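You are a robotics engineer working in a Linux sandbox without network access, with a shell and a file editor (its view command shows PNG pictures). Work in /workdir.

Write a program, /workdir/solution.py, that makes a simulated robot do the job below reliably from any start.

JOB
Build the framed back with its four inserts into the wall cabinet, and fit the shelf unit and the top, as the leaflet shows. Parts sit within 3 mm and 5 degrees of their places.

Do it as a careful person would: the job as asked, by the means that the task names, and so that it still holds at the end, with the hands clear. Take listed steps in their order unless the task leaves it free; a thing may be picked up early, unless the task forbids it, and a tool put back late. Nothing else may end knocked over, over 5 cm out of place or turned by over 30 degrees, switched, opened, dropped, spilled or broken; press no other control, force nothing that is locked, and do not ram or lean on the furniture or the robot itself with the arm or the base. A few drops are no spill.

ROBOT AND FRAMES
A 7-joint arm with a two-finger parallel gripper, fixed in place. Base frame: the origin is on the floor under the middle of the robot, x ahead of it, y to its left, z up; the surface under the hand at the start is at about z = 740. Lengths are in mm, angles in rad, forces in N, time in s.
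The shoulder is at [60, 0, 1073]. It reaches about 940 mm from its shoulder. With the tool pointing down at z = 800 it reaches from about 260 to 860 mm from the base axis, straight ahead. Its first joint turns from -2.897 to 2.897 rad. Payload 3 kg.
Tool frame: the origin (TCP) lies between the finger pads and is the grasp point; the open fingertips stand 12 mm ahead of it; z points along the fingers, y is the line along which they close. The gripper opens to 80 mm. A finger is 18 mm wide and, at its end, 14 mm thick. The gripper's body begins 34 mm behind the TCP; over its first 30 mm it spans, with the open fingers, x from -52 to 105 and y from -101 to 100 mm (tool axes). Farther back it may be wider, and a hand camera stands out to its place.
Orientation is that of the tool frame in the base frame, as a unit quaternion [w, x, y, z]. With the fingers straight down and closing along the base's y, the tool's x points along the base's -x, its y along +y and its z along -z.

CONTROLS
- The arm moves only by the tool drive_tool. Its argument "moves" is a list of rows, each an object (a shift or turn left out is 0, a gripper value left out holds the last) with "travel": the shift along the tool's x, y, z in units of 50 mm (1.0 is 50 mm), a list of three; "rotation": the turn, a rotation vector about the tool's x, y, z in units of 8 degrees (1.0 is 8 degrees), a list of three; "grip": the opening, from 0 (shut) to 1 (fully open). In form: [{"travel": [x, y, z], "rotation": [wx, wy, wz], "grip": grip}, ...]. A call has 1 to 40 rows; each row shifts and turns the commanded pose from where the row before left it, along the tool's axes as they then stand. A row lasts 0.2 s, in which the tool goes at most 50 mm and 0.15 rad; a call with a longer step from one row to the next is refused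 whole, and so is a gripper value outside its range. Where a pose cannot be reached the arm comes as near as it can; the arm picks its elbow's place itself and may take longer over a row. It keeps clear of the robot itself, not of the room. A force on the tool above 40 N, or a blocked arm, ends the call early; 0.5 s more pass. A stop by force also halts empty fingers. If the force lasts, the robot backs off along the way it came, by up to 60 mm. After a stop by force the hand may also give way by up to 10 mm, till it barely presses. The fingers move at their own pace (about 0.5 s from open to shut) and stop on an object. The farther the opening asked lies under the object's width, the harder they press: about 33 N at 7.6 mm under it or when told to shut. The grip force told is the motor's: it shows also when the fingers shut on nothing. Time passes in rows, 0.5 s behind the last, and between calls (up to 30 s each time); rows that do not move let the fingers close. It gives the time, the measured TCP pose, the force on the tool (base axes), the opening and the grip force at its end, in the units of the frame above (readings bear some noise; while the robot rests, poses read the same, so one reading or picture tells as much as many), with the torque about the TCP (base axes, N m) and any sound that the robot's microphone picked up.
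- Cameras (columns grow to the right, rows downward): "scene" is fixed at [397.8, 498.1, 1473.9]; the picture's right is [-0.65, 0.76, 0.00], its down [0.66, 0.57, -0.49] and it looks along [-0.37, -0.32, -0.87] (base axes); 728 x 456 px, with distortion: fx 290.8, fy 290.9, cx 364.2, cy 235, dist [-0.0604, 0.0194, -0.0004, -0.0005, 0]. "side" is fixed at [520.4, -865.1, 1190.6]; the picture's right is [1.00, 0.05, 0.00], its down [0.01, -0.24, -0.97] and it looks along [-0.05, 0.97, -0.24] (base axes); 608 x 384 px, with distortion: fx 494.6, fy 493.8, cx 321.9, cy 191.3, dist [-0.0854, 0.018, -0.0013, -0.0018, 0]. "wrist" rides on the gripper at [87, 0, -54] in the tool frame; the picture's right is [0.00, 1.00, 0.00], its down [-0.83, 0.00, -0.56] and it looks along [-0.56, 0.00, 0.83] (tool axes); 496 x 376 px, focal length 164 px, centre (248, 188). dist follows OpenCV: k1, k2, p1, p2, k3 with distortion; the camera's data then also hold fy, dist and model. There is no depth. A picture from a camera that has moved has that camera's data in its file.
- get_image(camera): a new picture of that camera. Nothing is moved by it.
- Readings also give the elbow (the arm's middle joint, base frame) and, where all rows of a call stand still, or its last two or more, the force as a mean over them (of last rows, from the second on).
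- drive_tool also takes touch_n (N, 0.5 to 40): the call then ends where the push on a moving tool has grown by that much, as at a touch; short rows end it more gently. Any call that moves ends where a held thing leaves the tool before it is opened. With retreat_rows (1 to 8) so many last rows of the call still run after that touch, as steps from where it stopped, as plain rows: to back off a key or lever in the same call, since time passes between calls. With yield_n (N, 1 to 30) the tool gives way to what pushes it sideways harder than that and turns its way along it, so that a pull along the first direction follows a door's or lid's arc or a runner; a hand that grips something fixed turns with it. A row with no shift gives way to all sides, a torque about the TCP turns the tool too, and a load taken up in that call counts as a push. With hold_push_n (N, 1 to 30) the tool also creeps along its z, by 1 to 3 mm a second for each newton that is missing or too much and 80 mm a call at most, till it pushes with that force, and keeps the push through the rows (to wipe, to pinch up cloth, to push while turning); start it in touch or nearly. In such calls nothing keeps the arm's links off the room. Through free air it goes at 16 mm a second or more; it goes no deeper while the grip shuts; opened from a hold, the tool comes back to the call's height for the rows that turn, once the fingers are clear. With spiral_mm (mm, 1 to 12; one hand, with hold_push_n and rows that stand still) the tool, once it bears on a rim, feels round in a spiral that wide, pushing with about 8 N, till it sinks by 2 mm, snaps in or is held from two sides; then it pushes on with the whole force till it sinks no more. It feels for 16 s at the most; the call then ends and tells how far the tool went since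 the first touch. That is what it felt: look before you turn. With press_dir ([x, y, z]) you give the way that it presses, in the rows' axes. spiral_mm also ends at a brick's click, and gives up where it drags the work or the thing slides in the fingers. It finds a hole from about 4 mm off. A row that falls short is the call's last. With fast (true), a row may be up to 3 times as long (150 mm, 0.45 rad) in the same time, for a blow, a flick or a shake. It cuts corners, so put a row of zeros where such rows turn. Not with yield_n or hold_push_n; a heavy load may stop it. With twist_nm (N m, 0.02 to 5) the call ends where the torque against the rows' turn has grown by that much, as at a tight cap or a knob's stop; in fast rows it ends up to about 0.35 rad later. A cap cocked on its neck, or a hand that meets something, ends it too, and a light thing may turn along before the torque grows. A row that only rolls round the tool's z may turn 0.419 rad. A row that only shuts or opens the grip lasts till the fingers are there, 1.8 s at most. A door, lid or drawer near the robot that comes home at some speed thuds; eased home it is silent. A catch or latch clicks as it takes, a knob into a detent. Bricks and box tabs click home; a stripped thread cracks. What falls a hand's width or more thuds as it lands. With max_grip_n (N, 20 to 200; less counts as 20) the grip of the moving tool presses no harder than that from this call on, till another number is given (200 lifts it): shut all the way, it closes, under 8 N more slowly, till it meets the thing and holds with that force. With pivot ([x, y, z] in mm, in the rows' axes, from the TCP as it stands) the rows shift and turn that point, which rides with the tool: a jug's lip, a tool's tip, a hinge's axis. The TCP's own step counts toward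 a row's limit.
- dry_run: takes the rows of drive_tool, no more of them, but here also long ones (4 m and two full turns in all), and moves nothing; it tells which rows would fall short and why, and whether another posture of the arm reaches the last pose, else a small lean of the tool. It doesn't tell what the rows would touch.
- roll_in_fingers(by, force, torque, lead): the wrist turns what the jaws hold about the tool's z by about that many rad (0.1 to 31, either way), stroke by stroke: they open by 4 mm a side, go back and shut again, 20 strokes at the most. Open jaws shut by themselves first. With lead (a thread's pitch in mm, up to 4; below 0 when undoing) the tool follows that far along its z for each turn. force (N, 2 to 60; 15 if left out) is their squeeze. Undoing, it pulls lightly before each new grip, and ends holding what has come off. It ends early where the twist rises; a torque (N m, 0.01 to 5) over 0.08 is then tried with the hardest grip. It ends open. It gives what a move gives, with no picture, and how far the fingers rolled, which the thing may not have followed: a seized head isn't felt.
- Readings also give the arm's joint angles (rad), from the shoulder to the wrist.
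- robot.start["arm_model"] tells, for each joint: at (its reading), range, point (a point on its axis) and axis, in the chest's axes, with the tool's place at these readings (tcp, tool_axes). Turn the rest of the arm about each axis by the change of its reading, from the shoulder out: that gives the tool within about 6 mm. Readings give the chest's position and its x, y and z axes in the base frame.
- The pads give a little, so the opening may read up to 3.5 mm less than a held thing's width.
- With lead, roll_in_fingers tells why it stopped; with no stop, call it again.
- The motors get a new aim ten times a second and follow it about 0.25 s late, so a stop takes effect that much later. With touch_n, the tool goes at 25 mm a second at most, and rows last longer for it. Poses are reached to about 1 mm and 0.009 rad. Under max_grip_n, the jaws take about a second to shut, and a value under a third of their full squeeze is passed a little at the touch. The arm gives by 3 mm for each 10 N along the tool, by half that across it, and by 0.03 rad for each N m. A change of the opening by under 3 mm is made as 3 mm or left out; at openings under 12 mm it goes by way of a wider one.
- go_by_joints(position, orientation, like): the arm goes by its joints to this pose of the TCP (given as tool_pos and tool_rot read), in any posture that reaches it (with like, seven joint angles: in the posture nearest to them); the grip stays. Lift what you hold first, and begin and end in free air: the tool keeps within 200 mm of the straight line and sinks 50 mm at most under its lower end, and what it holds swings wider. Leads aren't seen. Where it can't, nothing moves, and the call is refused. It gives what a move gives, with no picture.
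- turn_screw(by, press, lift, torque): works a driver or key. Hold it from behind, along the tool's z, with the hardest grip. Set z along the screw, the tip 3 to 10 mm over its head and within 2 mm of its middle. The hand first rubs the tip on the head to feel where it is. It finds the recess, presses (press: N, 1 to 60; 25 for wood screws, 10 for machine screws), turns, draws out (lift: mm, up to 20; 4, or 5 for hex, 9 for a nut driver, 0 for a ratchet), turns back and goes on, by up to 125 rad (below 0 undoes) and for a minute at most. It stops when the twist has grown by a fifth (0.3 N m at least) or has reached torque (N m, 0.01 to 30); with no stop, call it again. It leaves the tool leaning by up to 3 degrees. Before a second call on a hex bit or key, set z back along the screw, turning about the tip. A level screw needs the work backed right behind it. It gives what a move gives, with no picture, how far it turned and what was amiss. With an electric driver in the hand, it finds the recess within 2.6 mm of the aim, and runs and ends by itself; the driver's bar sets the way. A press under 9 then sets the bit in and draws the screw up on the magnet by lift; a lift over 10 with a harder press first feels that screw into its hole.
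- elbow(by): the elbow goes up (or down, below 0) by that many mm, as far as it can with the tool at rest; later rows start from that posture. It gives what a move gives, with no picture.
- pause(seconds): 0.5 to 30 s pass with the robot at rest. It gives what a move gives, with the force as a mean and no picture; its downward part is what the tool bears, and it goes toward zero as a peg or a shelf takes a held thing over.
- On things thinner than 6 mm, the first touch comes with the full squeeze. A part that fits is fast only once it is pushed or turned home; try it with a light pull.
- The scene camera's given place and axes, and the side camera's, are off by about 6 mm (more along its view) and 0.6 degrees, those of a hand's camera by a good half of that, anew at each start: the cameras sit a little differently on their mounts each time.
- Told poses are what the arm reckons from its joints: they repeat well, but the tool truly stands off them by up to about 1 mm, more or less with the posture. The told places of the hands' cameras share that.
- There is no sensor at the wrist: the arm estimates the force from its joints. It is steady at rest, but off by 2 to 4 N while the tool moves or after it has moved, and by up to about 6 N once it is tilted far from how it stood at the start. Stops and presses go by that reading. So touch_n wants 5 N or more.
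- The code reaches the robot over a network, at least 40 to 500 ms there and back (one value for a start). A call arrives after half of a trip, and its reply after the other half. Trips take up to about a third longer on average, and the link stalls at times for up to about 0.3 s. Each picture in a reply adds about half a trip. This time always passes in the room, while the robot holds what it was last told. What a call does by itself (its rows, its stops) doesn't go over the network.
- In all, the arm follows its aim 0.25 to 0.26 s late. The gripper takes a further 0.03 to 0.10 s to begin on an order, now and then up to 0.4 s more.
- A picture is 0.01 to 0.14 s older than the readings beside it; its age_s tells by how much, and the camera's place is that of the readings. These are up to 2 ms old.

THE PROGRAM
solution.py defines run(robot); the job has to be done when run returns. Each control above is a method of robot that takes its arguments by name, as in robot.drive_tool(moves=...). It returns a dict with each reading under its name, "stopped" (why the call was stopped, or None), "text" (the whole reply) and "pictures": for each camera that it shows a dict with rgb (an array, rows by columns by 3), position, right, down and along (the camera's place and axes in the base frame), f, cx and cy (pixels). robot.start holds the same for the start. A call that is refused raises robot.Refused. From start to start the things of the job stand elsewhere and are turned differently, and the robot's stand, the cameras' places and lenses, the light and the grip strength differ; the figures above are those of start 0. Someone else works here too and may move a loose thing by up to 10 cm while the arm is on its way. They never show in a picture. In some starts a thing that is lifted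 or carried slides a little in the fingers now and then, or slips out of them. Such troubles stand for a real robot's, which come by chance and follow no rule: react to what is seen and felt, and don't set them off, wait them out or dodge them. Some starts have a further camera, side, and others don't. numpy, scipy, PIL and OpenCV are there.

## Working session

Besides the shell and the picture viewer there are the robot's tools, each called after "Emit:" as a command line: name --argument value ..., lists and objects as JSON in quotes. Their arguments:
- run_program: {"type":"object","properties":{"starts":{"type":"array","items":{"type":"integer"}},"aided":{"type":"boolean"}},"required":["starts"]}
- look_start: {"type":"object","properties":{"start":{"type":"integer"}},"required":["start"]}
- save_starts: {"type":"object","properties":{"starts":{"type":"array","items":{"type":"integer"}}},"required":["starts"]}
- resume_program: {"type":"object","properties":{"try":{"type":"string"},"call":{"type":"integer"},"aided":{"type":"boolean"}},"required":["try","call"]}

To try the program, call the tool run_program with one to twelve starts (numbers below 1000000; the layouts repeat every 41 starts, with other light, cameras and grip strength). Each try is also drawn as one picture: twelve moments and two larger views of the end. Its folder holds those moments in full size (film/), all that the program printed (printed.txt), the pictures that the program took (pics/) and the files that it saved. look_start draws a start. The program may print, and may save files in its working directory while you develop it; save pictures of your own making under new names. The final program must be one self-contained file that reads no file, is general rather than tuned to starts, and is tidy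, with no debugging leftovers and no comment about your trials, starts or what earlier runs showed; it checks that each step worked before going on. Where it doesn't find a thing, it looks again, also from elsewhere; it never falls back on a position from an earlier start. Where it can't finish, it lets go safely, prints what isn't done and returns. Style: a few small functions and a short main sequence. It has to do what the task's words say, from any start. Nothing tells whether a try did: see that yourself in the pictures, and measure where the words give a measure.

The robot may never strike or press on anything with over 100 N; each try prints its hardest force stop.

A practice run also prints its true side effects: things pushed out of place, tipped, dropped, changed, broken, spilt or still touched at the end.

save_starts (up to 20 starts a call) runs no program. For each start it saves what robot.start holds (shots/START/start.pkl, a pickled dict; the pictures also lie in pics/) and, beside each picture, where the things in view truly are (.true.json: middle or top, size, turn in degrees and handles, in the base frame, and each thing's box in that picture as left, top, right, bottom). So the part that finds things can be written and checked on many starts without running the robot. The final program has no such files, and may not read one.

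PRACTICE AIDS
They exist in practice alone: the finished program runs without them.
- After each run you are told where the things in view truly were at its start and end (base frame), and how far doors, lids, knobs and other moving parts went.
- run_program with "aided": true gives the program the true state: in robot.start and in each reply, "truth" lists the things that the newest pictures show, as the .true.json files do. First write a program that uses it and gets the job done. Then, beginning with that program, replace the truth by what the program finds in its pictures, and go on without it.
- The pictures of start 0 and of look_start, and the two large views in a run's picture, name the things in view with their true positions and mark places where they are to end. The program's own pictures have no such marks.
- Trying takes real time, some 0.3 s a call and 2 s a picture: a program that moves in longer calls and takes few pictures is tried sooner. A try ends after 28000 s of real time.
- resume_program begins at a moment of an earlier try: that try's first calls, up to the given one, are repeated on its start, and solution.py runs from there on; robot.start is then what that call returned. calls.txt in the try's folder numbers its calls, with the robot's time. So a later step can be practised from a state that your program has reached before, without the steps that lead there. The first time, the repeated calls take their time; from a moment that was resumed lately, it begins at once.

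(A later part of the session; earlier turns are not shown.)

```bash
cd /workdir && cat src/f_handling.py src/h_main.py
```

```text
# ---------------------------------------------------------------- picking up

def steer(arm, target, **options):
    """Bring the load, or else the tool, to a pose, making good what the moves before missed by."""
    held = arm.load.place if arm.load else np.eye(4)
    tool = pose(*arm.lag) @ target @ inv(held)
    stopped = arm.slide(tool, step=np.clip(norm((tool - arm.aim)[:3, 3]) / 4, 1.5, 6), **options)
    if not stopped:
        arm.lag = (arm.lag + 0.6 * (target - arm.pose @ held)[:3, 3]).clip(-1, 1) * (1, 1, 0)
    return stopped


def sight(part, views, scene, sigma=RESTING):
    """Fit a part that waits. One in a rack is seen edge-on, so the rack and its neighbours tell where it is."""
    if part.carrier:
        fit(part.carrier, views, scene, np.multiply(sigma, 0.6), carried=riders(part.carrier, scene))
        return fit(Thing(part.shape, part.pose), views, without(part, scene), (0.2, 0.5, 0.2, 0.5, 0.1, 0.3))
    score = fit(part, views, scene, sigma)
    if sigma is RESTING and part.shape in (*RAILS, STILE, TOP) and (shift := slid(part, views)).any():
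        part.pose = part.pose @ pose(*shift)
        return fit(part, views, scene, sigma)
    return score


def look_at(arm, point, heading, scene):
    """A close view of a point from one side, as a list that is empty if the hand has no room there."""
    for height in (100, 170, 250):
        if (joints := reach(pose(*point, rz=heading) @ pose(-70, 0, height) @ DOWN, 0, arm.opening, scene, 3)[1]) is not None:
            with contextlib.suppress(Unreachable):
                travel(arm, joints, scene)
                return [arm.look()]
    return []


def side_view(arm, rail, scene):
    """A view across a rail, which shows both its ends."""
    across = direction(rail.pose[:, 0]) + 90
    across += 180 * (np.cos(np.radians(across - bearing(rail.middle))) < 0)
    return look_at(arm, rail.middle, across, scene) or look_at(arm, rail.middle, across + 180, scene)


def falls(thing, views, scene, radius):
    """Guesses at where a thing is now: by its outline as it stands or lies level, and by its silhouette as it lies anyhow."""
    shape, silhouettes = thing.shape, Silhouettes(thing.shape, views, scene)
    ways = (4,) if shape in FLAT else (0, 4) if shape in RAILS else (0, 4, 5) if shape is SHELF else (0,)
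    rests = [raised(resting(shape, LIES[way]), BENCH + z) for way in ways for z in (0, 14)[:1 + (shape in RAILS + FLAT)]]
    places = [place for rest in rests for _, place in candidates(shape, rest, views, thing.middle, radius)]
    places += silhouettes.search(thing.middle, radius) + [thing.pose] * bool(thing.carrier)
    return [(silhouettes.likeness(place), place) for place in places]


def strayed(views, scene, least):
    """The things that are loose on the bench and not where some views should show them."""
    shown = [t for t in scene if t.shape in (CARCASS, *GRIPS) and not t.carrier and in_sight(t, views, scene)]
    scores = [fit(Thing(t.shape, t.pose), views, without(t, scene), (1.5, 1.5, 0.7, 0.15, 0.15, 0.5)) for t in shown]
    print("   watch", [(t.name, round(float(s), 2)) for t, s in zip(shown, scores)])
    return [t for t, score in zip(shown, scores) if score < least]


def relocate(arm, thing, views, radius, known, scene, least):
    """Find a thing among the known ones in some views, and measure it closely if it has fallen; returns whether it is found."""
    if sight(thing, views, known) > 0.7:
        return True
    found = Thing(thing.shape, thing.pose)
    if not locate(found, falls(found, views, known, radius), views, known, least - 0.1):
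        return False
    print("! found again", thing.name, offset(thing.pose, found.pose), found.pose[2, :3])
    if found.pose[2, 2] < 0.999 or thing.shape in FLAT:
        headings = bearing(found.middle) + np.arange(0, 360, 90)
        views = views[-3:] + [view for heading in headings for view in look_at(arm, found.middle, heading, scene)]
        if not locate(found, [(0.6, found.pose)] + falls(found, views, known, thing.shape.radius / 2), views, known, least - 0.1):
            return False
        print("! measured", thing.name, offset(thing.pose, found.pose), found.pose[2, :3])
    toppled = abs(found.pose[2, :3] @ thing.pose[2, :3]) < 0.7
    thing.carrier, thing.pose = None if toppled else thing.carrier, found.pose
    return True


def find_again(arm, thing, scene):
    """Look for a thing and any that it has knocked: around the place where it was, and then from farther off."""
    azimuth, radius, views = bearing(thing.middle), min(norm((thing.middle - SHOULDER)[:2]), 660), []
    for turn, height, search, least in ((0, 320, 220, 1.15), (20, 400, 350, 1.05), (45, 400, 700, 0.95)):
        for side in (-1, 0, 1):
            for joints in itertools.islice(postures(viewpoint(azimuth - side * turn, radius, height, 70 * side)), 1):
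                with contextlib.suppress(Unreachable):
                    travel(arm, joints, scene)
                    views.append(arm.look())
                    views[-1].free &= ~views[-1].cover([arm.load] if arm.load else [], 3)
        lost = [thing] + strayed(views, without(thing, scene), 0.5)
        known = [t for t in scene if t not in lost]
        for one in sorted(lost, key=lambda t: (-t.shape.radius, t is thing)):
            one.refound = relocate(arm, one, views, search, known, scene, least if one is thing else 1.15)
            known += [one] * one.refound
        if thing in known:
            return
    raise Trouble(f"the {thing.name} is not found")


def seize(arm, part, hold, scene):
    """Close the fingers on a part and return True, or else find anew what was not in its place."""
    arm.grip(hold.opening)
    views = side_view(arm, part, scene) if part.shape in RAILS and not part.carrier else []
    travel(arm, hold.joints, scene)
    arm.lag[:] = 0
    views.append(arm.look())
    before = part.pose  # dev
    expected, score, lost = part.middle, sight(part, views, scene), strayed(views[-1:], scene, 0.3)
    print("   far fit %.2f" % score, offset(before, part.pose))
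    there = score > (0.3 if part.refound else 0.5) and not lost and norm(part.middle - expected) < 15
    across = (part.pose @ hold.grasp)[:3, 1]
    above = pose(*40 * ((0, 0, 1) - across[2] * across))       # along the part's faces, as it may lean
    if there and not arm.slide(above @ part.pose @ hold.grasp @ hold.lean, step=10, touch_n=15):
        views.append(arm.look())
        before = part.pose  # dev
        sight(part, views, scene, (1, 1, 0.7, 0.15, 0.15, 0.5))
        score = fit(Thing(part.shape, part.pose), views[-1:], without(part, scene), (0.3, 0.5, 0.3, 0.3, 0.1, 0.3))
        print("   near fit %.2f" % score, offset(before, part.pose))
        if score > 0.3 and not steer(arm, part.pose @ hold.grasp @ hold.lean, touch_n=15):
            arm.grip(0)
            missed = offset(part.pose @ hold.grasp @ hold.lean, arm.pose)
            print("   gripped", arm.opening, missed)
            if -2.5 < arm.opening - hold.width < 2.5 + 12 * abs(hold.lean[1, 2]):
                arm.load, arm.home = part, Thing(part.shape, part.place, part.carrier)
                part.place, part.carrier = inv(hold.grasp @ pose(missed[0], 0, missed[2], ry=missed[4])), arm
                scene.remove(part)
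                return True
            arm.grip(hold.opening)
    arm.slide(link_poses(hold.joints)[-1])
    for thing in lost or [part]:
        find_again(arm, thing, scene)
    return False


def release(arm, seat, scene):
    """Open the fingers and draw them off upward till they are above the load, which stays in a seat."""
    part, arm.load = arm.load, None
    arm.grip(ajar(arm.opening))
    part.place, part.carrier, part.refound = seat.place, seat.carrier, False
    scene.append(part)
    arm.slide(raised(arm.pose, 30), step=10)
    arm.slide(raised(arm.aim, max(50, apply(part.pose, part.shape.points)[:, 2].max() + 25 - arm.aim[2, 3])))


def shift(arm, plan, scene):
    """Drag or carry a part to another spot on the bench; returns whether the hand got hold of it."""
    part, hold, spot, height = plan
    print("   shift", part.name, round(hold.cost, 1), offset(DOWN, hold.grasp), offset(np.eye(4), hold.lean), offset(part.pose, spot.pose), height)
    if not seize(arm, part, hold, scene):
        return False
    goal = raised(spot.pose, np.clip(part.middle[2] - spot.middle[2], -1, 1)) @ inv(part.place)
    arm.slide(raised(arm.aim, height or 90), step=10)
    if height:
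        arm.slide(raised(goal, height), raised(goal, -1 * (height > 1)), step=6, touch_n=12)
    else:
        insert(arm, spot, scene)
    release(arm, Thing(part.shape, part.pose), scene)
    return True


def rake(arm, part, scene, tried):
    """Push a part that the fingers cannot get round into the open, or draw it there by pressing on it."""
    before = part.pose
    find_again(arm, part, scene)
    if norm(offset(before, part.pose)) > 8:
        return
    if not (plan := choose_stroke(part, without(part, scene), tried)):
        raise Trouble(f"the hand cannot get at the {part.name}")
    tried.append(plan)
    joints, start, stroke, pressing = plan
    print("! rake", part.name, start[:3, 3], start[:3, 2], stroke, pressing)
    arm.grip(0)
    travel(arm, joints, scene)
    arm.slide(raised(start, 3 * pressing), step=10, touch_n=8)
    if pressing:
        arm.slide(*[arm.aim] * 10, pose(*stroke) @ arm.aim, step=3, hold_push_n=8, press_dir=list(-start[2, :3]))
    else:
        arm.slide(pose(*stroke) @ raised(arm.aim, 0.5), step=5, touch_n=10)
    moved = (arm.pose - start)[:2, 3] / (1 + pressing)
    arm.slide(pose(*-5 * stroke / norm(stroke)) @ raised(arm.aim, 5), raised(arm.aim, 80), step=20)
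    part.place, part.carrier = pose(*moved) @ part.pose, None
    find_again(arm, part, scene)


def fetch(arm, shape, seats, scene):
    """Pick up a part of a shape, after shifting it if it lies badly; returns the seat that the hold suits."""
    tried = []
    for _ in range(9):
        part, hold = choose_part(shape, seats, scene)
        later = [thing for thing in scene if thing.shape is not shape or in_cabinet(thing)]
        if not hold and not part.carrier and (plan := choose_shift(part, seats, scene, later)):
            shift(arm, plan, scene)
            continue
        hold = hold or choose_hold(part, seats, without(part, scene), 28)
        if not hold:
            rake(arm, part, scene, tried)
            continue
        print("   hold", part.name, round(hold.cost, 1), offset(DOWN, hold.grasp), offset(np.eye(4), hold.lean))
        if seize(arm, part, hold, scene):
            arm.slide(raised(arm.aim, 30), step=10, touch_n=20)
            arm.slide(raised(arm.aim, 60))
            for thing in (part, arm.home, hold.seat) if lie(hold.seat.pose) == 1 else ():
                thing.place = thing.place @ resting(shape, LIES[1])         # the same either way up
            return hold.seat
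    raise Trouble(f"the {NAMES[shape]} cannot be picked up")


# ---------------------------------------------------------------- the job

def open_seats(shape, places, scene):
    return vacant([Thing(shape, place, scene[0]) for place in places], scene)


def make_room(arm, steps, scene):
    """Shift in good time the parts that the hand could not get at later."""
    later = list(scene)
    for seat in [seat for shape, places in steps for seat in open_seats(shape, places, scene)]:
        for _ in range(3):
            part, hold = choose_part(seat.shape, [seat], later)
            plan = not hold and not part.carrier and choose_shift(part, [seat], scene, later)
            try:
                if not plan or shift(arm, plan, scene):
                    break
            except Dropped:
                recover(arm, scene)
        later = without(part, later) + [seat]


def build(arm, steps, scene):
    for shape, places in steps:
        while seats := open_seats(shape, places, scene):
            install(arm, shape, seats, scene)


def give_up(arm, scene, trouble):
    """Put down what the hand holds, lift the hand clear and tell what is left to do."""
    with contextlib.suppress(Trouble, arm.robot.Refused):
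        if arm.load:
            put_back(arm, scene)
    with contextlib.suppress(Trouble, arm.robot.Refused):
        if arm.load:
            arm.slide(raised(arm.aim, BENCH - arm.load.middle[2]), step=5, touch_n=6)
            release(arm, Thing(arm.load.shape, arm.load.pose), scene)
        arm.slide(raised(arm.pose, 60), step=15)
    left = [NAMES[shape] for shape, places in FRAME + FILLING for _ in (open_seats(shape, places, scene) if scene else places)]
    print(f"Not done, as {trouble}. Still to fit: {', '.join(left) or 'nothing'}.")


def run(robot):
    arm, scene = Arm(robot), []
    try:
        survey(arm, scene)
        build(arm, FRAME, scene)
        make_room(arm, FILLING, scene)
        build(arm, FILLING, scene)
    except (Trouble, robot.Refused) as trouble:
        give_up(arm, scene, trouble)
```

```bash
cd /workdir && cat src/g_placing.py
```

```text
# ---------------------------------------------------------------- fitting in

BACK = -46                          # the middle plane of the framed back, in the carcass's frame
FRAME = [(BOTTOM_RAIL, [pose(0, BACK, 7)]),
         (STILE, [pose(-132, BACK, 26, rz=180), pose(132, BACK, 26)])]
FILLING = [(MUNTIN, [pose(0, BACK, 26)]),
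           (INSERT, [pose(-65.5, BACK, 31), pose(65.5, BACK, 31)]),
           (MID_RAIL, [pose(0, BACK, 95)]),
           (SHELF, [pose(67, 6.2, 10)]),
           (MUNTIN, [pose(0, BACK, 112)]),
           (INSERT, [pose(-65.5, BACK, 117), pose(65.5, BACK, 117)]),
           (TOP_RAIL, [pose(0, BACK, 181)]),
           (TOP, [pose(0, 0, 205)])]
STAYED, PUSHED = (0.6, 0.6, 0.4, 0.01, 0.01, 0.15), (3, 3, 0.6, 0.01, 0.01, 1)      # how far off the carcass may be
NUDGES = ((0, 0), (0, -0.9), (0, 0.7), (1, -0.3)), ((0, 0), (-1, 0.4), (0, -1.5), (2.5, -0.3), (-2.5, 0))


def refit(thing, view, scene, tight, loose, frame=None):
    """Fit a thing that has probably stayed put; the loose fit counts only where it is clearly a better one."""
    moved, others = Thing(thing.shape, thing.pose), without(thing, scene)
    before = thing.pose  # dev
    score, moved_score = fit(thing, [view], others, tight, frame), fit(moved, [view], others, loose, frame)
    F = pose(*thing.middle) if frame is None else frame  # dev
    print("   fit %s %.2f" % (thing.name, score), offset(F, thing.pose @ inv(before) @ F), "%.2f" % moved_score, offset(F, moved.pose @ inv(before) @ F))
    if moved_score > score + 0.04:
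        thing.pose = moved.pose
    return max(score, moved_score)


def edge_on(load):
    """Whether a load is held by its faces, so that the camera lies in its plane."""
    return abs(load.place[1, 1]) > 0.9


def track_load(load, view, scene):
    """Bring the load's place in the hand up to date."""
    pads = load.pose @ pose(*inv(load.place)[:3, 3])
    if load.shape in FLAT and edge_on(load):
        before = load.place  # dev
        fit(load, [view], scene, (0.01, 0.5, 0.01, 0.3, 0.01, 0.3), pads)
        print("   held", offset(before, load.place))
    elif load.shape in RAILS and edge_on(load):
        refit(load, view, scene, (0.01, 0.5, 0.2, 0.3, 0.1, 0.3), (0.01, 0.5, 5, 0.3, 2.5, 0.3), pads)
    else:
        refit(load, view, scene, (0.7, 0.7, 0.7, 0.7, 0.7, 0.3), (1.5, 1.5, 5, 3, 3, 0.5), pose(*pads[:3, 3]))


def observe(arm, seat, scene, *earlier, slide=0, pivot=0, proof=0.12):
    """Take a picture and update the load and what its seat is in; a flat load may have slid or pivoted by so much."""
    view, base, screens = arm.look(), seat.carrier, scene + [arm.load]
    if pivot and arm.load.shape in FLAT and edge_on(arm.load):
        arm.load.place = slipped(arm.load, [*earlier, view], scene, slide, pivot, proof)
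    track_load(arm.load, view, scene)
    view.as_expected = True
    if base and not in_cabinet(seat):
        fit(base, [view], screens, STAYED, carried=riders(base, scene))
    elif base and seat.shape is not TOP and in_sight(base, [view], screens):
        view.as_expected = refit(base, view, screens, STAYED, PUSHED) > 0.35
    return view


def glimpsed(carcass, view, scene):
    """Whether a view past the held top shows the carcass by the parts in it. It is too poor to tell a slight shift."""
    known = carcass.pose
    there = fit(carcass, [view], scene, (1.2, 1.2, 0.6, 0.01, 0.01, 0.3), carried=riders(carcass, scene)) > 0.42
    print("   glimpse", there, offset(known, carcass.pose))
    if not there or norm(offset(known, carcass.pose)[:2]) < 2.5:
        carcass.pose = known
    return there


def origin(seat):
    """The frame at a seat that has the axes of what the seat is in."""
    return (seat.carrier.pose if seat.carrier else np.eye(4)) @ pose(*seat.place[:3, 3])


def misplaced(part, seat):
    """How far a part is off a seat."""
    return offset(origin(seat), part.pose @ inv(seat.pose) @ origin(seat))


def at(z, x=0, y=0, rx=0, ry=0, rz=0):
    """A point on the way in, as an offset from the seat."""
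    return np.array([x, y, z, rx, ry, rz], float)


def gate(height, to, x=0, y=0):
    """A leg past a narrow place at a height, with two halts before it for the arm to settle."""
    return [at(z, x, y) for z in (height + 7, height + 4, to)]


def legs(seat):
    """The way into a seat, as lists of points; the first leg only leads to the start."""
    shape, out, stiles = seat.shape, np.sign(seat.place[0, 3]), 181 - seat.place[2, 3]
    if not in_cabinet(seat):
        return [[at(26)], gate(11, -3)]
    if shape in (BOTTOM_RAIL, TOP_RAIL):    # in from behind, one end first
        return [[at(15, -2, -22, rz=3)], [at(15, -2, -10, rz=3), at(15, 1.5, -10, rz=3), at(15, 1.5, -4), at(15, 0.5, 0.5)],
                [at(14), at(2 + 4 * (shape is TOP_RAIL))], [at(-3)]]
    if shape is STILE:                      # into the groove, then along it to the mortise
        return [[at(26, -3 * out)], gate(11, 7, -3 * out), [at(7, out), at(-3, out / 2)]]
    if shape is MID_RAIL:
        return [[at(106, -2.5, -4.7, -30, 3)], [at(55)], gate(11, -3)]
    if shape is INSERT and stiles > 100:    # into the stile's groove, then outward past the muntin's tenon
        return [[at(167, -2 * out)], gate(150, 145, -2 * out), [at(90, out)] + gate(75, 70, out), [at(59, out)], gate(6, -3)]
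    if shape is INSERT:
        return [[at(92, out / 2)], gate(75, 70, out / 2), [at(59, out / 2)], gate(6, -3)]
    if shape is SHELF:
        return [[at(24, -4)], gate(4, -3)]
    return [[at(26)], gate(11 if shape is MUNTIN else 8, -3)]


def waypoint(seat, point):
    """A part's pose at a point of its way in. The back can tip backward, so its parts keep a little to the front."""
    return origin(seat) @ pose(*point + at(0, y=0.15 * (seat.place[1, 3] == BACK))) @ inv(origin(seat)) @ seat.pose


def height_left(load, seat):
    """How far the highest point of the load's lower side is above its seat."""
    corners = list(itertools.product(*np.c_[load.shape.low, load.shape.high]))
    now, seated = (apply(inv(origin(seat)) @ thing.pose, corners)[:, 2] for thing in (load, seat))
    return (now - seated)[seated < seated.min() + 1].max()


def jiggle(arm, seat):
    """Work the load to and fro under a light push."""
    shifts = [(0, 0), (0, -1.4), (1.8, -0.5), (0, 1), (-1.8, -0.5), (0, -1.4), (0, 0.8), (0, 0)]
    arm.slide(*[pose(*origin(seat)[:3, :3] @ (x, y, -2)) @ arm.aim for x, y in shifts], step=1.5)


def follow(arm, leg, nudge, seat):
    """Take the load along a leg of its way in, up to where it meets something; returns how far it falls short."""
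    for point in leg:
        for attempt in range(2):
            stopped = steer(arm, waypoint(seat, point + nudge), touch_n=8)
            height = misplaced(arm.load, seat)[2]
            print("   at", point + nudge, misplaced(arm.load, seat), "STOP" if stopped else "")
            if not stopped or height < point[2] + 2:
                break
            if height < 1.3 or height > 13 or attempt:
                return height - leg[-1][2]
            jiggle(arm, seat)
    return height - leg[-1][2]


def get_through(arm, leg, nudges, seat, scene):
    """Follow a leg to its end; where the load is held up, back off and try a little to the side."""
    goal = leg[-1][2]
    narrow = goal > 0 and seat.shape in FLAT
    for nudge in nudges:
        short = follow(arm, leg, at(0, *nudge), seat)
        observe(arm, seat, scene, slide=0.5, pivot=7 * (narrow and seat.shape is INSERT and short > 0.7), proof=0.07)
        left = max(height_left(arm.load, seat), goal + 1)
        print("   end", misplaced(arm.load, seat), "left %.1f" % height_left(arm.load, seat))
        if left < max(0, goal) + 2.3 and not (narrow and short > 1.05):
            return True
        print("   RETRY")
        arm.slide(raised(arm.aim, 8))
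        ahead = [point for point in leg if point[2] < left]
        leg = gate(left, 0, *ahead[0][:2])[:2] + ahead
    return False


def thread(arm, seat, scene):
    """Work the middle rail between the stiles: one end first, and leaning so that its tenons' corners find the grooves."""
    for y in (0, -1.2, 0.8, -2.4):
        for z, x, tilt in ((106, -2.5, 3), (90.3, -2.5, 3), (90.3, 1.3, 3), (84.3, 1.3, 0), (75, 0.3, 0)):
            steer(arm, waypoint(seat, at(z, x, y - 4.7, -30, tilt)), touch_n=6)
        landed = misplaced(arm.load, seat)[2]
        for point in (at(-0.3, 0, -3.2, -30), at(-1.5, 0, -2, -30), at(-6.5, 0, 0.6), at(-8.5, 0, 0.2)):
            steer(arm, waypoint(seat, point + at(landed, 0, y)), touch_n=12)
        observe(arm, seat, scene)
        print("   thread %.1f" % landed, misplaced(arm.load, seat), "left %.1f" % height_left(arm.load, seat))
        if height_left(arm.load, seat) < 76.5:
            return True
        print("   RETRY")
        arm.slide(raised(arm.aim, 25), step=8)
    return False


def approach(arm, seat, start, scene, shaken):
    """Bring the load to the start of its way in, measuring it and the carcass as it comes down.

    A load that has been held up has probably pivoted in the fingers. The top would hide the carcass, so it comes down before it.
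    """
    height = max(40, 240 - seat.place[2, 3] - start[2]) if in_cabinet(seat) else 25
    for _ in range(3):
        grasp = inv(arm.load.place)
        joints = descent(seat.pose @ grasp, height + 20, arm, scene, waypoint(seat, start) @ grasp)
        aside = solve(pose(*130 * scene[0].pose[:3, 1]) @ link_poses(joints)[-1], joints)
        peeking = seat.shape is TOP and in_cabinet(seat) and aside is not None
        travel(arm, aside if peeking else joints, scene)
        view = arm.look()
        arm.slide(raised(arm.aim, -20))
        view = observe(arm, seat, scene, view, slide=26, pivot=30 if shaken else 12, proof=-1 if shaken else 0.12)
        if glimpsed(scene[0], view, scene + [arm.load]) if peeking else view.as_expected:
            arm.lag[:] = 0
            arm.slide(*[waypoint(seat, start + at(z)) @ inv(arm.load.place) for z in (height, 12)], step=25, touch_n=10)
            view = arm.look() if seat.shape in FLAT else view
            arm.slide(raised(arm.aim, -12), touch_n=10)
            return observe(arm, seat, scene, view, slide=14, pivot=5)
        find_again(arm, scene[0], scene)
    raise Trouble("the carcass is not seen from above")


def insert(arm, seat, scene, shaken=False):
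    """Take the load into its seat, or else draw it out, measure it anew and try once more; returns whether it is in."""
    (start,), *way = legs(seat)
    for again, nudges in enumerate(NUDGES):
        if again:
            print("! withdraw")
            arm.slide(raised(arm.aim, max(0, BENCH + (250 if in_cabinet(seat) else 60) - arm.load.pose[2, 3])), step=15)
        approach(arm, seat, start, scene, shaken or again)
        threaded = seat.shape is not MID_RAIL or not in_cabinet(seat) or thread(arm, seat, scene)
        if threaded and all(get_through(arm, leg, nudges, seat, scene) for leg in way):
            return True
    return False


def redness(part, view, scene):
    """How red most of a flat part's face is, as far as a view shows it."""
    x, z = np.meshgrid(*[np.linspace(-0.6, 0.6, 8)] * 2)
    y = np.full_like(x, 1.1 * np.sign(apply(inv(part.pose), view.camera[:3, 3])[1]))
    grid = apply(part.pose, part.shape.middle + np.dstack([x, y, z]) * (part.shape.high - part.shape.middle))
    level, weight = view.brightness(grid, red=True)
    seen = (weight.ravel() > 0) & view.unhidden(grid.reshape(-1, 3), scene)
    return np.percentile(level.ravel()[seen], 20) if seen.any() else np.nan


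def inspect(arm, part, scene):
    """Look at the cabinet from before or behind, from up to four places; returns whether a part is seen in its seat."""
    carcass, choices = scene[0], []
    for heading, pitch in itertools.product((-90, -60, -120, 90, 60, 120)[:3 if part.shape is SHELF else 6], (-30, -10)):
        tool = carcass.pose @ pose(part.place[0, 3] / 2, BACK, 270, rz=heading) @ pose(x=-90, ry=pitch) @ DOWN
        cost, joints = reach(tool, 0, arm.opening, scene)
        if joints is not None:
            choices.append((cost + (pitch + 30) / 5 + abs(abs(heading) - 90) / 15 + abs(joints - arm.joints).max(), joints))
    for _, joints in sorted(choices, key=lambda choice: choice[0])[:4]:
        with contextlib.suppress(Unreachable):
            travel(arm, joints, scene)
            view, known = arm.look(), carcass.pose
            fit(carcass, [view], scene, (3, 3, 1, 0.01, 0.01, 0.7))
            twin = Thing(part.shape, part.pose)
            score = fit(twin, [view], without(part, scene), (0.6, 0.6, 0.6, 0.3, 0.3, 0.2))
            print("   seen %.2f" % score, misplaced(twin, part), offset(known, carcass.pose))
            there = score > 0.33
            if part.shape is INSERT:
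                there = redness(part, view, scene) > redness(first(STILE, scene), view, scene) + 0.15
            miss, carcass.pose = norm(twin.middle - part.middle), known
            if there and miss < 3:
                return True
    return False


def put_back(arm, scene):
    """Come down with the load to where it was taken from, or near there, and let go."""
    arm.slide(raised(arm.aim, max(0, BENCH + 250 - arm.load.pose[2, 3])), step=15)
    home = arm.home
    for seat in itertools.chain([home], () if home.carrier else spots(home, LIES[lie(home.pose)], scene)):
        if reach(seat.pose @ inv(arm.load.place), 90, arm.opening, scene)[1] is not None:
            if not insert(arm, seat, scene, shaken=True):
                arm.slide(raised(arm.aim, -20), step=5, touch_n=8)
            return release(arm, seat, scene)
    raise Trouble(f"there is no place to put the {arm.load.name} down")


def remeasure(arm, tool, scene):
    """Measure the carcass with an empty hand, from above a pose of the tool."""
    travel(arm, descent(tool, BENCH + 290 - tool[2, 3], arm, scene), scene)
    refit(scene[0], arm.look(), scene, STAYED, PUSHED)


def recover(arm, scene):
    """Find the part that has slipped out of the fingers: at its old place or under the hand."""
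    part, arm.load = arm.load, None
    print("! dropped", part.name, "at", part.middle, "home", arm.home.middle)
    if norm((part.middle - arm.home.middle)[:2]) < 60:
        part.place, part.carrier = arm.home.place, arm.home.carrier
    else:
        part.place, part.carrier = raised(part.pose, BENCH - part.middle[2]), None
    scene.append(part)
    arm.slide(raised(arm.pose, 60))
    find_again(arm, part, scene)


def install(arm, shape, seats, scene):
    """Put a part of a shape into one of the seats. A fallen one is stood up first; one that does not go in is taken anew."""
    for _ in range(7):
        try:
            seat = fetch(arm, shape, seats, scene)
            part = arm.load
            if not insert(arm, seat, scene):
                print("! put back")
                tool = arm.aim
                put_back(arm, scene)
                if in_cabinet(seat):
                    remeasure(arm, tool, scene)
                continue
            release(arm, seat, scene)
        except Dropped:
            recover(arm, scene)
            continue
        if in_cabinet(seat):
            if inspect(arm, part, scene):
                return
            raise Trouble(f"the {part.name} is not seen in its place")
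        print("! stood up", part.name, lie(part.pose))
    raise Trouble(f"the {NAMES[shape]} does not go in")
```

```bash
cd /workdir && cat src/d_survey.py src/c_arm.py
```

```text
# ---------------------------------------------------------------- survey

def viewpoint(azimuth, radius, height, heading=0, pitch=0, roll=0):
    """Tool pose in polar coordinates about the shoulder; with heading 0 the camera looks outward."""
    return (pose(*SHOULDER[:2], BENCH + height, rz=np.clip(azimuth, -95, 95)) @ pose(x=radius, rz=heading)
            @ pose(ry=pitch) @ pose(rx=roll) @ DOWN)


def look_from(arm, tools):
    views = []
    for tool in tools:
        for joints in itertools.islice(postures(tool), 1):
            with contextlib.suppress(Unreachable):
                arm.swing(joints)
                views.append(arm.look())
    return views


def calibrate(arm, carcass, views):
    """Find how the camera sits on the hand, such that all views agree on the carcass; returns whether enough show it."""
    for sigma in ((5, 5, 4, 0.4, 0.4, 0.6), (1.5, 1.5, 1.5, 0.2, 0.2, 0.2), (0.5, 0.5, 0.5, 0.1, 0.1, 0.1)):
        seen = []
        for view in views:
            twin = Thing(CARCASS, carcass.pose)
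            if fit(twin, [view], [], sigma) > 0.45:
                edges = Edges(view, twin, [], twin.pose)
                seen.append((view.tool, inv(view.camera) @ twin.pose, edges.jacobian, *edges.errors()[:2]))
        if len(seen) < 4:
            return False

        def disagreement(x):
            mount, place = MOUNT @ pose(*x[:6]), carcass.pose @ pose(*x[6:])
            misses = [np.sqrt(weight) * (jacobian @ offset(tool @ mount @ relative, place) - error)
                      for tool, relative, jacobian, error, weight in seen]
            return np.r_[*misses, x[:6] / (4, 4, 4, 0.4, 0.4, 0.4), (place[2, 3] - BENCH) / 2]

        x = least_squares(disagreement, np.zeros(12), loss="soft_l1", f_scale=0.4).x
        arm.mount[:], carcass.pose = MOUNT @ pose(*x[:6]), carcass.pose @ pose(*x[6:])
    return True


def grooves(thing, views, scene):
    """Above 0 if the narrow faces of a rail or stile are darker along their middles just where its model has grooves."""
    shape, total = thing.shape, 0
    length, across = (2, 0) if shape is STILE else (0, 2)
    for rim, inward in ((shape.low, 1), (shape.high, -1)):
        grid = np.zeros((3, 41, 3)) + shape.middle
        grid[..., length] += np.linspace(-0.7, 0.7, 41) * (shape.high - shape.middle)[length]
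        grid[..., 1], grid[..., across] = [[-4.3], [0], [4.3]], rim[across] - 0.05 * inward
        sign = 1 if distance(grid[1, 20], shape.boxes) > 1 else -1
        grid = apply(thing.pose, grid)
        for view in views:
            level, weight = view.brightness(grid)
            weight = weight.min(0) * view.unhidden(grid[0], [thing] + scene) * view.unhidden(grid[2], [thing] + scene)
            total += sign * weight ** 4 @ (level[0] / 2 + level[2] / 2 - level[1] - 0.045)
    return total


def crack(insert, views, scene):
    """How dark a line runs along the middle of an insert's face; if no view shows that, there may be a faint one."""
    x, z = np.meshgrid(np.linspace(-25, 25, 11), np.linspace(19, 50, 32))
    grid, depths = apply(insert.pose, np.dstack([x, 0 * x, z])), [(0.01, 0.25)]
    for view in views:
        level, weight = view.brightness(grid)
        if view.unhidden(grid.reshape(-1, 3) + (0, 0, 5), scene).all():
            depths.append((weight.min(), np.median(np.median(level, 0) - level.min(0))))
    print("    crack", np.round(max(depths), 2))
    return max(depths)[1]


def apart(thing, scene, slack):
    """Whether a thing keeps out of the bench and all other things, but for some slack."""
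    return apply(thing.pose, thing.shape.points)[:, 2].min() > BENCH - 2 * slack and all(
        gap(thing, other, 0) > -slack and distance(apply(inv(other.pose), thing.middle), other.shape.hull) > -2.5
        and norm(thing.middle - other.middle) > 15 for other in scene)


def twins(shape, place):
    """The poses in which a shape has nearly the same outline as in this one."""
    middle, overturned = pose(*shape.middle), place @ resting(shape, LIES[1])
    if shape in (BOTTOM_RAIL, TOP_RAIL) and lie(place):
        return place, overturned
    place = overturned if shape in REVERSIBLE and lie(place) == 1 else place
    return (place, place @ middle @ pose(rz=180) @ inv(middle))[:1 if shape in (*SYMMETRIC, LEAFLET) else 2]


def locate(thing, guesses, views, others, least=0.8):
    """Place a thing among others at the best of some guesses, each a likeness and a pose; returns whether any is good."""
    best = (least, None)
    for likeness, guess in sorted(guesses, key=lambda guess: -guess[0]):
        level = abs(guess[2, :3]).max() > 0.99999
        for twin in (Thing(thing.shape, place) for place in twins(thing.shape, guess)):
            if likeness + 0.9 > best[0] and apart(twin, others, 8):
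                score = [fit(twin, views, others, sigma) for sigma in ((RESTING,) if level else TUMBLED)][-1]
                merit = likeness + score * apart(twin, others, 3.5) - 0.04 * (not level)
                grooved = thing.shape in (*RAILS, STILE) and not (thing.shape is MID_RAIL and lie(twin.pose) > 1)
                if grooved and grooves(twin, views, others) <= 0:
                    merit -= 0.5
                if thing.shape is INSERT and lie(guess) > 3 and (depth := crack(twin, views, others)) > 0.15:
                    merit -= 2 * depth
                print("   ", thing.name, lie(guess), round(likeness, 2), round(merit, 2), twin.middle.round(), twin.pose[2, :3])
                best = max(best, (merit, twin.pose), key=lambda b: b[0])
    thing.place = best[1]
    return best[1] is not None


def filled(rack, contents):
    """A rack with its contents, as one shape."""
    return Shape([*rack.hull, *(apply(place, box.T).T.round(2) for shape, place in contents for box in shape.hull)])


CONTENTS = {INSERT_RACK: [(INSERT, pose(0, y, 3)) for y in (-75, -25, 25, 75)],
            POST_RACK: [(MUNTIN, pose(0, -81, 5)), (MUNTIN, pose(0, -27, 5)),
                        (STILE, pose(0, 27, 5, rz=180)), (STILE, pose(0, 81, 5))]}


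def find_rails(views, centre, scene):
    """The three rails, or none. They look much alike, so their places are chosen together."""
    options = [], [], []
    for shape, found in zip(RAILS, options):
        for likeness, guess in candidates(shape, pose(z=BENCH), views, centre, 560):
            rail = Thing(shape, guess)
            if apart(rail, scene, 8) and (merit := likeness + fit(rail, views, scene)) > 0.95 and apart(rail, scene, 3.5):
                found.append((merit + np.clip(grooves(rail, views, scene), -2, 2) / 7, rail))
    trios = sorted(itertools.product(*options), key=lambda trio: -sum(merit for merit, _ in trio))
    trios = ([rail for _, rail in trio] for trio in trios)
    return next((rails for rails in trios if all(apart(rail, without(rail, rails), 3.5) for rail in rails)), [])


def find_things(views, scene):
    """Add the things that the views show and the scene lacks."""
    centre = apply(pose(*scene[0].middle, rz=bearing(scene[0].middle)), (150, 0, 0))
    for shape in (LEAFLET, TOP, SHELF, *CONTENTS, *RAILS[:1], SCRAP):
        if shape in RAILS and not first(shape, scene):
            scene += find_rails(views, centre, scene)
        elif not first(shape, scene):
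            contents = CONTENTS.get(shape, ())
            thing = Thing(filled(shape, contents) if contents else shape)
            rest = pose(z=BENCH + 3, rx=-30) if shape is LEAFLET else pose(z=BENCH)
            if locate(thing, candidates(thing.shape, rest, views, centre, 560), views, scene, 1.1 if shape is SCRAP else 0.8):
                thing.shape = shape
                scene += [thing] + [Thing(part, place, thing) for part, place in contents]


def circle(arm, thing):
    """Views of a thing from all sides."""
    azimuth, radius = bearing(thing.middle), norm((thing.middle - SHOULDER)[:2])
    return look_from(arm, [viewpoint(azimuth, radius, 320, heading) for heading in (-90, 0, 90, 180)]
                     + [viewpoint(azimuth + a, min(radius + 200, 640), 400, 180, 20, 0.7 * a) for a in (22, -22)])


def find_carcass(arm, scene):
    """Find the carcass and calibrate the camera on it, which then tells its front from its back; returns the views taken."""
    azimuth, carcass, views = bearing(arm.pose[:3, 3]), Thing(CARCASS), []
    arm.slide(raised(arm.aim, max(0, BENCH + 390 - arm.pose[2, 3])))
    for turns, least in (((-36, 0, 36), 0.68), ((-70, -18, 18, 70), 0.5)):
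        views += look_from(arm, [viewpoint(azimuth + a, 420, 390, -a / 2) for a in turns])
        guesses = candidates(CARCASS, pose(z=BENCH), views, viewpoint(azimuth, 480, 0)[:2, 3], 550)
        if locate(carcass, guesses, views, scene, least):
            views += circle(arm, carcass)
            if calibrate(arm, carcass, views) and locate(carcass, [(0.3, carcass.pose)], views, scene):
                calibrate(arm, carcass, views)
                scene.append(carcass)
                return views
            arm.mount[:] = MOUNT
    raise Trouble("the carcass is not found")


def survey(arm, scene):
    """Fill the scene with all things on the bench; the carcass leads the list."""
    views = find_carcass(arm, scene)
    for turns in ((), (-30, 30), (15, -15)):
        azimuths = bearing(scene[0].middle) + np.array(turns)
        views += look_from(arm, [viewpoint(a, 600, 390, heading) for a in azimuths for heading in (-80, 0, 80)])
        find_things(views, scene)
        missing = [NAMES[shape] for shape in (LEAFLET, TOP, SHELF, *CONTENTS, *RAILS) if not first(shape, scene)]
        if not missing:
            scene.append(Thing(FURNITURE, first(POST_RACK, scene).pose))
            return
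    raise Trouble("not found: " + ", ".join(missing))


# ---------------------------------------------------------------- arm

DOWN = pose(ry=180)                 # fingers down, camera looking along +x
SHOULDER = np.array([60.0, 0.0, 1073.0])
LINKS = [pose(rx=twist) @ pose(x=a, z=d) for a, d, twist in
         ((0, 0, 0), (0, 0, -90), (0, 316, 90), (82.5, 0, 90), (-82.5, 384, -90), (0, 0, 90), (88, 0, 90))]
FLANGE = pose(z=207, rz=135)
JOINT_SIGN = np.array([1, 1, 1, -1, 1, -1, 1])
JOINT_ZERO = np.array([0, 0, 0, 0, 0, np.pi, np.pi / 4])
JOINT_LOW = np.array([-2.85, -1.71, -2.85, 0.6, -2.85, -0.56, -3.63])
JOINT_HIGH = np.array([2.78, 1.71, 2.85, 3.02, 2.85, 3.11, 2.06])
ARM_BALLS = {3: [(0, 0, 0, 75), (-82, 95, 0, 62)],
             4: [(0, 0, -260, 62), (0, 0, -220, 62), (0, 50, -180, 52), (0, 75, -140, 42), (0, 85, -100, 42),
                 (0, 85, -55, 45), (0, 70, 0, 62), (0, -4, 0, 58)],
             5: [(45, 0, 0, 55), (88, 35, 0, 48), (88, -15, 0, 48)],
             6: [(0, 0, 70, 46), (0, 0, 95, 46), (35, 35, 82, 35), (52, 52, 85, 28)]}


def link_poses(joints):
    """The frames of the seven links and, last, of the tool."""
    frames, T = [], pose(*SHOULDER)
    for link, angle in zip(LINKS, joints * JOINT_SIGN + JOINT_ZERO):
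        c, s = np.cos(angle), np.sin(angle)
        T = T @ link @ np.array([[c, -s, 0, 0], [s, c, 0, 0], [0, 0, 1, 0], [0, 0, 0, 1]])
        frames.append(T)
    return np.array(frames + [T @ FLANGE])


def solve(tool, joints):
    """The joint angles nearest to the given ones that put the tool there, or None; the elbow must not go far back."""
    for _ in range(25):
        frames = link_poses(joints)
        at = frames[-1]
        error = np.r_[(tool - at)[:3, 3] / 300, cv2.Rodrigues(tool[:3, :3] @ at[:3, :3].T)[0].ravel()]
        if abs(error).max() < 2e-4:
            return joints if frames[3, 0, 3] > -45 else None
        axes = frames[:7, :3, 2] * JOINT_SIGN[:, None]
        J = np.c_[np.cross(axes, at[:3, 3] - frames[:7, :3, 3]) / 300, axes].T
        step = J.T @ np.linalg.solve(J @ J.T + 1e-4 * np.eye(6), error)
        joints = np.clip(joints + step * min(1, 0.5 / abs(step).max()), JOINT_LOW, JOINT_HIGH)
    return None


def bearing(point):
    return direction(point[:2] - SHOULDER[:2])


def postures(tool, swivels=(0, 0.6, -0.6, 1.2, -1.2)):
    """Joint angles for a tool pose: with the elbow up, then with it more and more to the side."""
    wrist = apply(tool, (0, 0, -207))
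    span, shoulder = norm(wrist - SHOULDER), apply(inv(tool), SHOULDER)
    for swivel in swivels if np.hypot(shoulder[2] + 207, norm(shoulder[:2]) - 88) < 717 else ():
        lean = (span - 480) / 350
        seed = np.array([np.radians(bearing(wrist)) - swivel * (0.8 - 0.4 * lean), lean + 0.2 * abs(swivel), swivel,
                         2.4 - 1.4 * lean, 0, 1, 0])
        seed[6] = (np.radians(offset(link_poses(seed)[-1], tool)[5]) + 3.93) % (2 * np.pi) - 3.93
        joints = solve(tool, np.clip(seed, JOINT_LOW, JOINT_HIGH))
        if joints is not None:
            yield joints


def between(start, end, step, turn):
    """Poses along the straight way from start to end, at most step and turn apart."""
    way = offset(start, end)
    count = int(max(norm(way[:3]) / step, norm(way[3:]) / turn)) + 1
    return [start @ pose(*way * k / count) for k in range(1, count + 1)]


def gap(a, b, limit=40):
    """Distance between two things, as far as it is under the limit."""
    least = limit
    for one, other in ((a, b), (b, a)):
        points = apply(inv(other.pose) @ one.pose, one.shape.points)
        near = ((points > other.shape.bounds[0] - least) & (points < other.shape.bounds[1] + least)).all(1)
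        least = distance(points[near], other.shape.boxes).min(initial=least)
    return least


def hand_room(tool, opening, scene, load=None):
    """How near the hand and its load come to the bench or a thing."""
    moving = [Thing(hand(round(opening)), tool)] + ([Thing(load.shape, tool @ load.place)] if load else [])
    least = min(40, *(apply(m.pose, m.shape.points)[:, 2].min() - BENCH for m in moving))
    for mover, thing in itertools.product(moving, scene):
        if least > -5 and norm(mover.middle - thing.middle) < mover.shape.radius + thing.shape.radius + least:
            least = gap(mover, thing, least)
    return least


def arm_room(joints, scene):
    """How near the arm's links come to the bench or a thing."""
    frames = link_poses(joints)
    centres = np.concatenate([apply(frames[k], np.array(balls)[:, :3]) for k, balls in ARM_BALLS.items()])
    radii = np.concatenate(list(ARM_BALLS.values()))[:, 3]
    distances = [centres[:, 2] - BENCH] + [distance(apply(inv(t.pose), centres), t.shape.hull) for t in scene]
    return (distances - radii).min()


class Arm:
    """The robot's controls in terms of poses: pose is where the tool is, aim where it was told to be."""

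    def __init__(self, robot):
        self.robot, self.mount, self.lag = robot, MOUNT.copy(), np.zeros(3)
        self.load = self.home = None
        self.read(robot.start)
        self.aim = self.pose

    def read(self, reply):
        self.joints, self.opening = np.array(reply["joint angles"]), reply["gripper_width"]
        self.pose = pose(*reply["tool_pos"])
        self.pose[:3, :3] = Rotation.from_quat(reply["tool_rot"], scalar_first=True).as_matrix()
        if self.load and self.opening < 1.5:
            self.aim = self.pose
            raise Dropped(f"the {self.load.name} slipped out of the fingers")
        return reply["stopped"]

    def look(self):
        self.read(self.robot.pause(seconds=0.5))
        picture = self.robot.get_image(camera="wrist")["pictures"]["wrist"]
        view = View(picture, self.pose[:3, 3], self.opening, self.mount)
        self.pose = view.tool
        return view

    def grip(self, opening):
        """Set the fingers, and again if a stop has halted them."""
        for _ in range(3):
            if not self.read(self.robot.drive_tool(moves=[{"grip": opening / 80}])):
                return
            self.aim = self.pose
        raise Trouble("the fingers are blocked")

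    def slide(self, *targets, step=40, **options):
        """Go straight from target to target; returns why the arm stopped early, if it did."""
        way = [self.aim]
        for target in targets:
            way += between(way[-1], target, step, min(6, 2 * step))
        rows = [{"travel": list(d[:3] / 50), "rotation": list(d[3:] / 8)} for d in map(offset, way, way[1:])]
        for k in range(0, len(rows), 40):
            if stopped := self.read(self.robot.drive_tool(moves=rows[k:k + 40], **options)):
                self.aim, self.lag = self.pose, np.zeros(3)
                return stopped
        self.aim = way[-1]
        return None

    def swing(self, joints):
        """Go to a posture by the joints, in shorter swings if the robot refuses a long one."""
        tool = link_poses(joints)[-1]
        turn = Rotation.from_matrix(tool[:3, :3]).as_quat(scalar_first=True)
        try:
            stopped = self.read(self.robot.go_by_joints(position=list(tool[:3, 3]), orientation=list(turn), like=list(joints)))
        except self.robot.Refused as refusal:
            if abs(joints - self.joints).max() < 0.8:
                raise Unreachable(f"the arm cannot go there: {refusal}") from None
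            self.swing((self.joints + joints) / 2)
            return self.swing(joints)
        self.aim = self.pose if stopped else tool
        if stopped:
            raise Trouble(f"the arm was stopped: {stopped}")
```

```bash
cd /workdir && cat src/a_geometry.py
```

```text
"""Assemble the wall cabinet: framed back with four inserts, shelf unit and top.

Every part is found and measured in the wrist camera's pictures by fitting the edges of a box model.
Lengths are in mm, angles in degrees (joints in rad).
"""
import collections
import contextlib
import functools
import itertools

import cv2
import numpy as np
from numpy.linalg import inv, norm
from scipy.optimize import least_squares
from scipy.spatial import cKDTree
from scipy.spatial.transform import Rotation

BENCH = 740.0


class Trouble(Exception):
    """A step did not work."""


class Unreachable(Trouble):
    """The robot refuses a posture."""


class Dropped(Trouble):
    """The load has left the fingers."""


# ---------------------------------------------------------------- geometry

def pose(x=0, y=0, z=0, rx=0, ry=0, rz=0):
    """Transform from a shift and a rotation vector."""
    T = np.eye(4)
    T[:3, :3] = cv2.Rodrigues(np.radians([float(rx), ry, rz]))[0]
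    T[:3, 3] = x, y, z
    return T


def offset(A, B):
    """Shift and rotation vector that lead from A to B, in A's axes."""
    T = inv(A) @ B
    return np.r_[T[:3, 3], Rotation.from_matrix(T[:3, :3]).as_rotvec(degrees=True)]


def direction(vector):
    """Which way a vector points, as seen from above."""
    return np.degrees(np.arctan2(vector[1], vector[0]))


def raised(place, height):
    return pose(z=height) @ place


def apply(T, points):
    return np.asarray(points) @ T[:3, :3].T + T[:3, 3]


LIES = pose(), pose(rx=180), pose(ry=90), pose(ry=-90), pose(rx=90), pose(rx=-90)     # upright, overturned, on end, flat


def lie(place):
    """The number of the way to lie that a pose is nearest to; 0 is upright."""
    return int(np.argmax([turn[2, :3] @ place[2, :3] for turn in LIES]))


def resting(shape, turn):
    """The pose of a shape that is turned so and rests on the level z = 0, with its middle over the origin."""
    return pose(*-apply(turn, shape.middle)[:2], -apply(turn, shape.points)[:, 2].min()) @ turn


def distance(points, boxes):
    """Distance of each point from the nearest box, negative inside."""
    out = np.maximum(boxes[:, :, 0] - points[..., None, :], points[..., None, :] - boxes[:, :, 1])
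    return (norm(np.maximum(out, 0), axis=-1) + np.minimum(out.max(-1), 0)).min(-1)


def carve(box, hole):
    """The boxes that remain of a box when a hole is cut out."""
    if (np.minimum(box[:, 1], hole[:, 1]) <= np.maximum(box[:, 0], hole[:, 0])).any():
        return [box]
    pieces, rest = [], box.copy()
    for axis, end in itertools.product((2, 1, 0), (0, 1)):
        if rest[axis, 0] < hole[axis, end] < rest[axis, 1]:
            pieces.append(rest.copy())
            pieces[-1][axis, 1 - end] = rest[axis, end] = hole[axis, end]
    return pieces


class Shape:
    """Boxes (x0, x1, y0, y1, z0, z1) less holes, with sample points on the outer edges; plain boxes only take up room."""

    def __init__(self, add, cut=(), plain=(), step=2.0):
        self.hull = self.boxes = np.sort(np.reshape(add, (-1, 3, 2)).astype(float))
        for hole in np.sort(np.reshape(cut, (-1, 3, 2))):
            self.boxes = np.array([piece for box in self.boxes for piece in carve(box, hole)])
        self.low, self.high = self.hull[:, :, 0].min(0), self.hull[:, :, 1].max(0)
        self.middle, self.radius = (self.low + self.high) / 2, norm(self.high - self.low) / 2
        self.long, found = np.argmax(self.high - self.low), []
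        for axis in range(3):
            ticks = [np.unique(self.boxes[:, k]) for k in range(3)]
            ticks[axis] = np.concatenate([np.linspace(a, b, 2 * int(np.ceil((b - a) / step)) + 1)[1::2]
                                          for a, b in zip(ticks[axis], ticks[axis][1:])])
            order = np.roll(range(3), 2 - axis)
            lines = np.stack(np.meshgrid(*ticks, indexing="ij"), -1).transpose(*order, 3).reshape(-1, len(ticks[axis]), 3)
            quadrants = np.insert([[1, 1], [1, -1], [-1, 1], [-1, -1]], axis, 0, axis=1)
            for line in lines:
                solid = distance(line[:, None] + 0.01 * quadrants, self.boxes) < 0
                on = solid.sum(1) == 1
                found.append(np.c_[line, -(solid @ quadrants), [[axis, len(found)]] * len(line)][on])
        found = np.concatenate(found)
        self.points, self.outward = found[:, :3], found[:, 3:6]
        self.axis, self.edge = found[:, 6:].astype(int).T
        self.boxes = np.r_[self.boxes, np.sort(np.reshape(plain, (-1, 3, 2)))]
        self.bounds = self.boxes[:, :, 0].min(0), self.boxes[:, :, 1].max(0)


def mirrored(*boxes):
    return [b for x0, x1, *rest in boxes for b in ((x0, x1, *rest), (-x1, -x0, *rest))]


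CARCASS = Shape([(-160, 160, -60, 60, 0, 14)] + mirrored((140, 154, -52.6, 54, 14, 205)),
                [(-146.6, 146.6, -52.6, -39.4, 7, 205), (-5.8, 5.8, -34.7, 47, 10, 14), (128.2, 140, -34.7, 47, 10, 14)],
                mirrored((144, 150, -21, -15, 205, 213), (144, 150, 29, 35, 205, 213)))
BOTTOM_RAIL = Shape([(-146, 146, -6, 6, 0, 30)], [(-140.6, 140.6, -2.6, 2.6, 24, 30), (-7.5, 7.5, -2.6, 2.6, 19, 24)])
TOP_RAIL = Shape([(-146, 146, -6, 6, 0, 30)], [(-140.6, 140.6, -2.6, 2.6, 0, 6)])
MID_RAIL = Shape([(-117.5, 117.5, -6, 6, 0, 28), (-123.5, 123.5, -2, 2, 6, 22)],
                 [(-117.5, 117.5, -2.6, 2.6, 0, 6), (-117.5, 117.5, -2.6, 2.6, 22, 28), (-7.5, 7.5, -2.6, 2.6, 17, 22)])
STILE = Shape([(-14, 14, -6, 6, 11, 155), (-6, 8, -2, 2, 0, 166)], [(-14, -7, -2.6, 2.6, 11, 155)])
MUNTIN = Shape([(-13, 13, -6, 6, 11, 69), (-7, 7, -2, 2, 0, 80)], mirrored((7, 13, -2.6, 2.6, 11, 69)))
INSERT = Shape([(-57.5, 57.5, -2, 2, 0, 69)])
SHELF = Shape([(-72, -62, -40, 40, 0, 96), (62, 72, -40, 40, 0, 72), (-62, 62, -40, 40, 66, 72), (-62, 62, -40, 40, 33, 39)])
TOP = Shape([(-160, 160, -60, 60, 0, 12), (-110, 110, -52, -40, 12, 38)])
POST_RACK = Shape([(-22, 22, -97, 97, 0, 16)],
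                  [(x - 7.6, x + 7.6, y - 2.6, y + 2.6, 5, 16) for x, y in ((0, -81), (0, -27), (-1, 27), (1, 81))])
INSERT_RACK = Shape([(-66.7, 66.7, -86.2, 86.2, 0, 15)], [(-58.1, 58.1, y - 2.6, y + 2.6, 3, 15) for y in (-75, -25, 25, 75)])
SCRAP = Shape([(-57.5, 57.5, -34.5, 34.5, 0, 4)])
LEAFLET = Shape([(-211, 211, 0, 3, 0, 300)], plain=[(-205, 205, 3, 150, 5, 100)], step=15)
# As seen from the post rack, which is screwed to the bench: the scrap tray with the chest of drawers, and the bench's dark top.
FURNITURE = Shape([(720, 826, -88, 70, 0, 24), (-570, -88, -900, -194, 0, 144)], step=15)
BENCH_TOP = Shape([(-245, 815, -122, 530, -1, 0)], step=50)
NAMES = {CARCASS: "carcass", BOTTOM_RAIL: "bottom rail", TOP_RAIL: "top rail", MID_RAIL: "middle rail", STILE: "stile",
         MUNTIN: "muntin", INSERT: "insert", SHELF: "shelf unit", TOP: "top", POST_RACK: "post rack",
         INSERT_RACK: "insert rack", SCRAP: "split insert", LEAFLET: "leaflet", FURNITURE: "furniture"}
RAILS = BOTTOM_RAIL, MID_RAIL, TOP_RAIL
POSTS = STILE, MUNTIN
FLAT = *POSTS, INSERT
CHERRY = INSERT, SCRAP                                      # of red wood
SYMMETRIC = *RAILS, MUNTIN, INSERT, INSERT_RACK, SCRAP      # the same when turned round
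REVERSIBLE = *FLAT, MID_RAIL                                # the same when overturned


@functools.cache
def fingers(opening):
    """The two fingers, in the tool frame."""
    return Shape([(-w, w, side * opening / 2, side * (opening / 2 + t), z0, z1) for side in (1, -1)
                  for w, t, z0, z1 in ((9, 15, -6, 12), (10.5, 21, -20, -6), (10.5, 27, -34, -20))], step=50)


@functools.cache
def hand(opening):
    """The fingers with the gripper's body and its camera."""
    body = [(-22, 22, -102, 102, -50, -34), (-32, 32, -102, 102, -100, -50), (-53, -25, -25, 25, -98, -45),
            (70, 112, -16, 16, -82, -42), (30, 80, -6, 6, -105, -60)]
    return Shape([*fingers(opening).hull.reshape(-1, 6), *body], step=6)


class Thing:
    """A shape with a place in the room or, if it has a carrier (a rack, the carcass, the arm), on that."""

    def __init__(self, shape, place=None, carrier=None):
        self.shape, self.place, self.carrier = shape, place, carrier
        self.refound = False

    @property
    def pose(self):
        return self.carrier.pose @ self.place if self.carrier else self.place

    @pose.setter
    def pose(self, value):
        self.place = inv(self.carrier.pose) @ value if self.carrier else value

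    @property
    def middle(self):
        return apply(self.pose, self.shape.middle)

    @property
    def name(self):
        return NAMES.get(self.shape)


def without(part, scene):
    return [thing for thing in scene if thing is not part]


def first(shape, scene):
    return next((thing for thing in scene if thing.shape is shape), None)


def in_cabinet(thing):
    return bool(thing.carrier) and thing.carrier.shape is CARCASS


def riders(carrier, scene):
    return [thing for thing in scene if thing.carrier is carrier]
```

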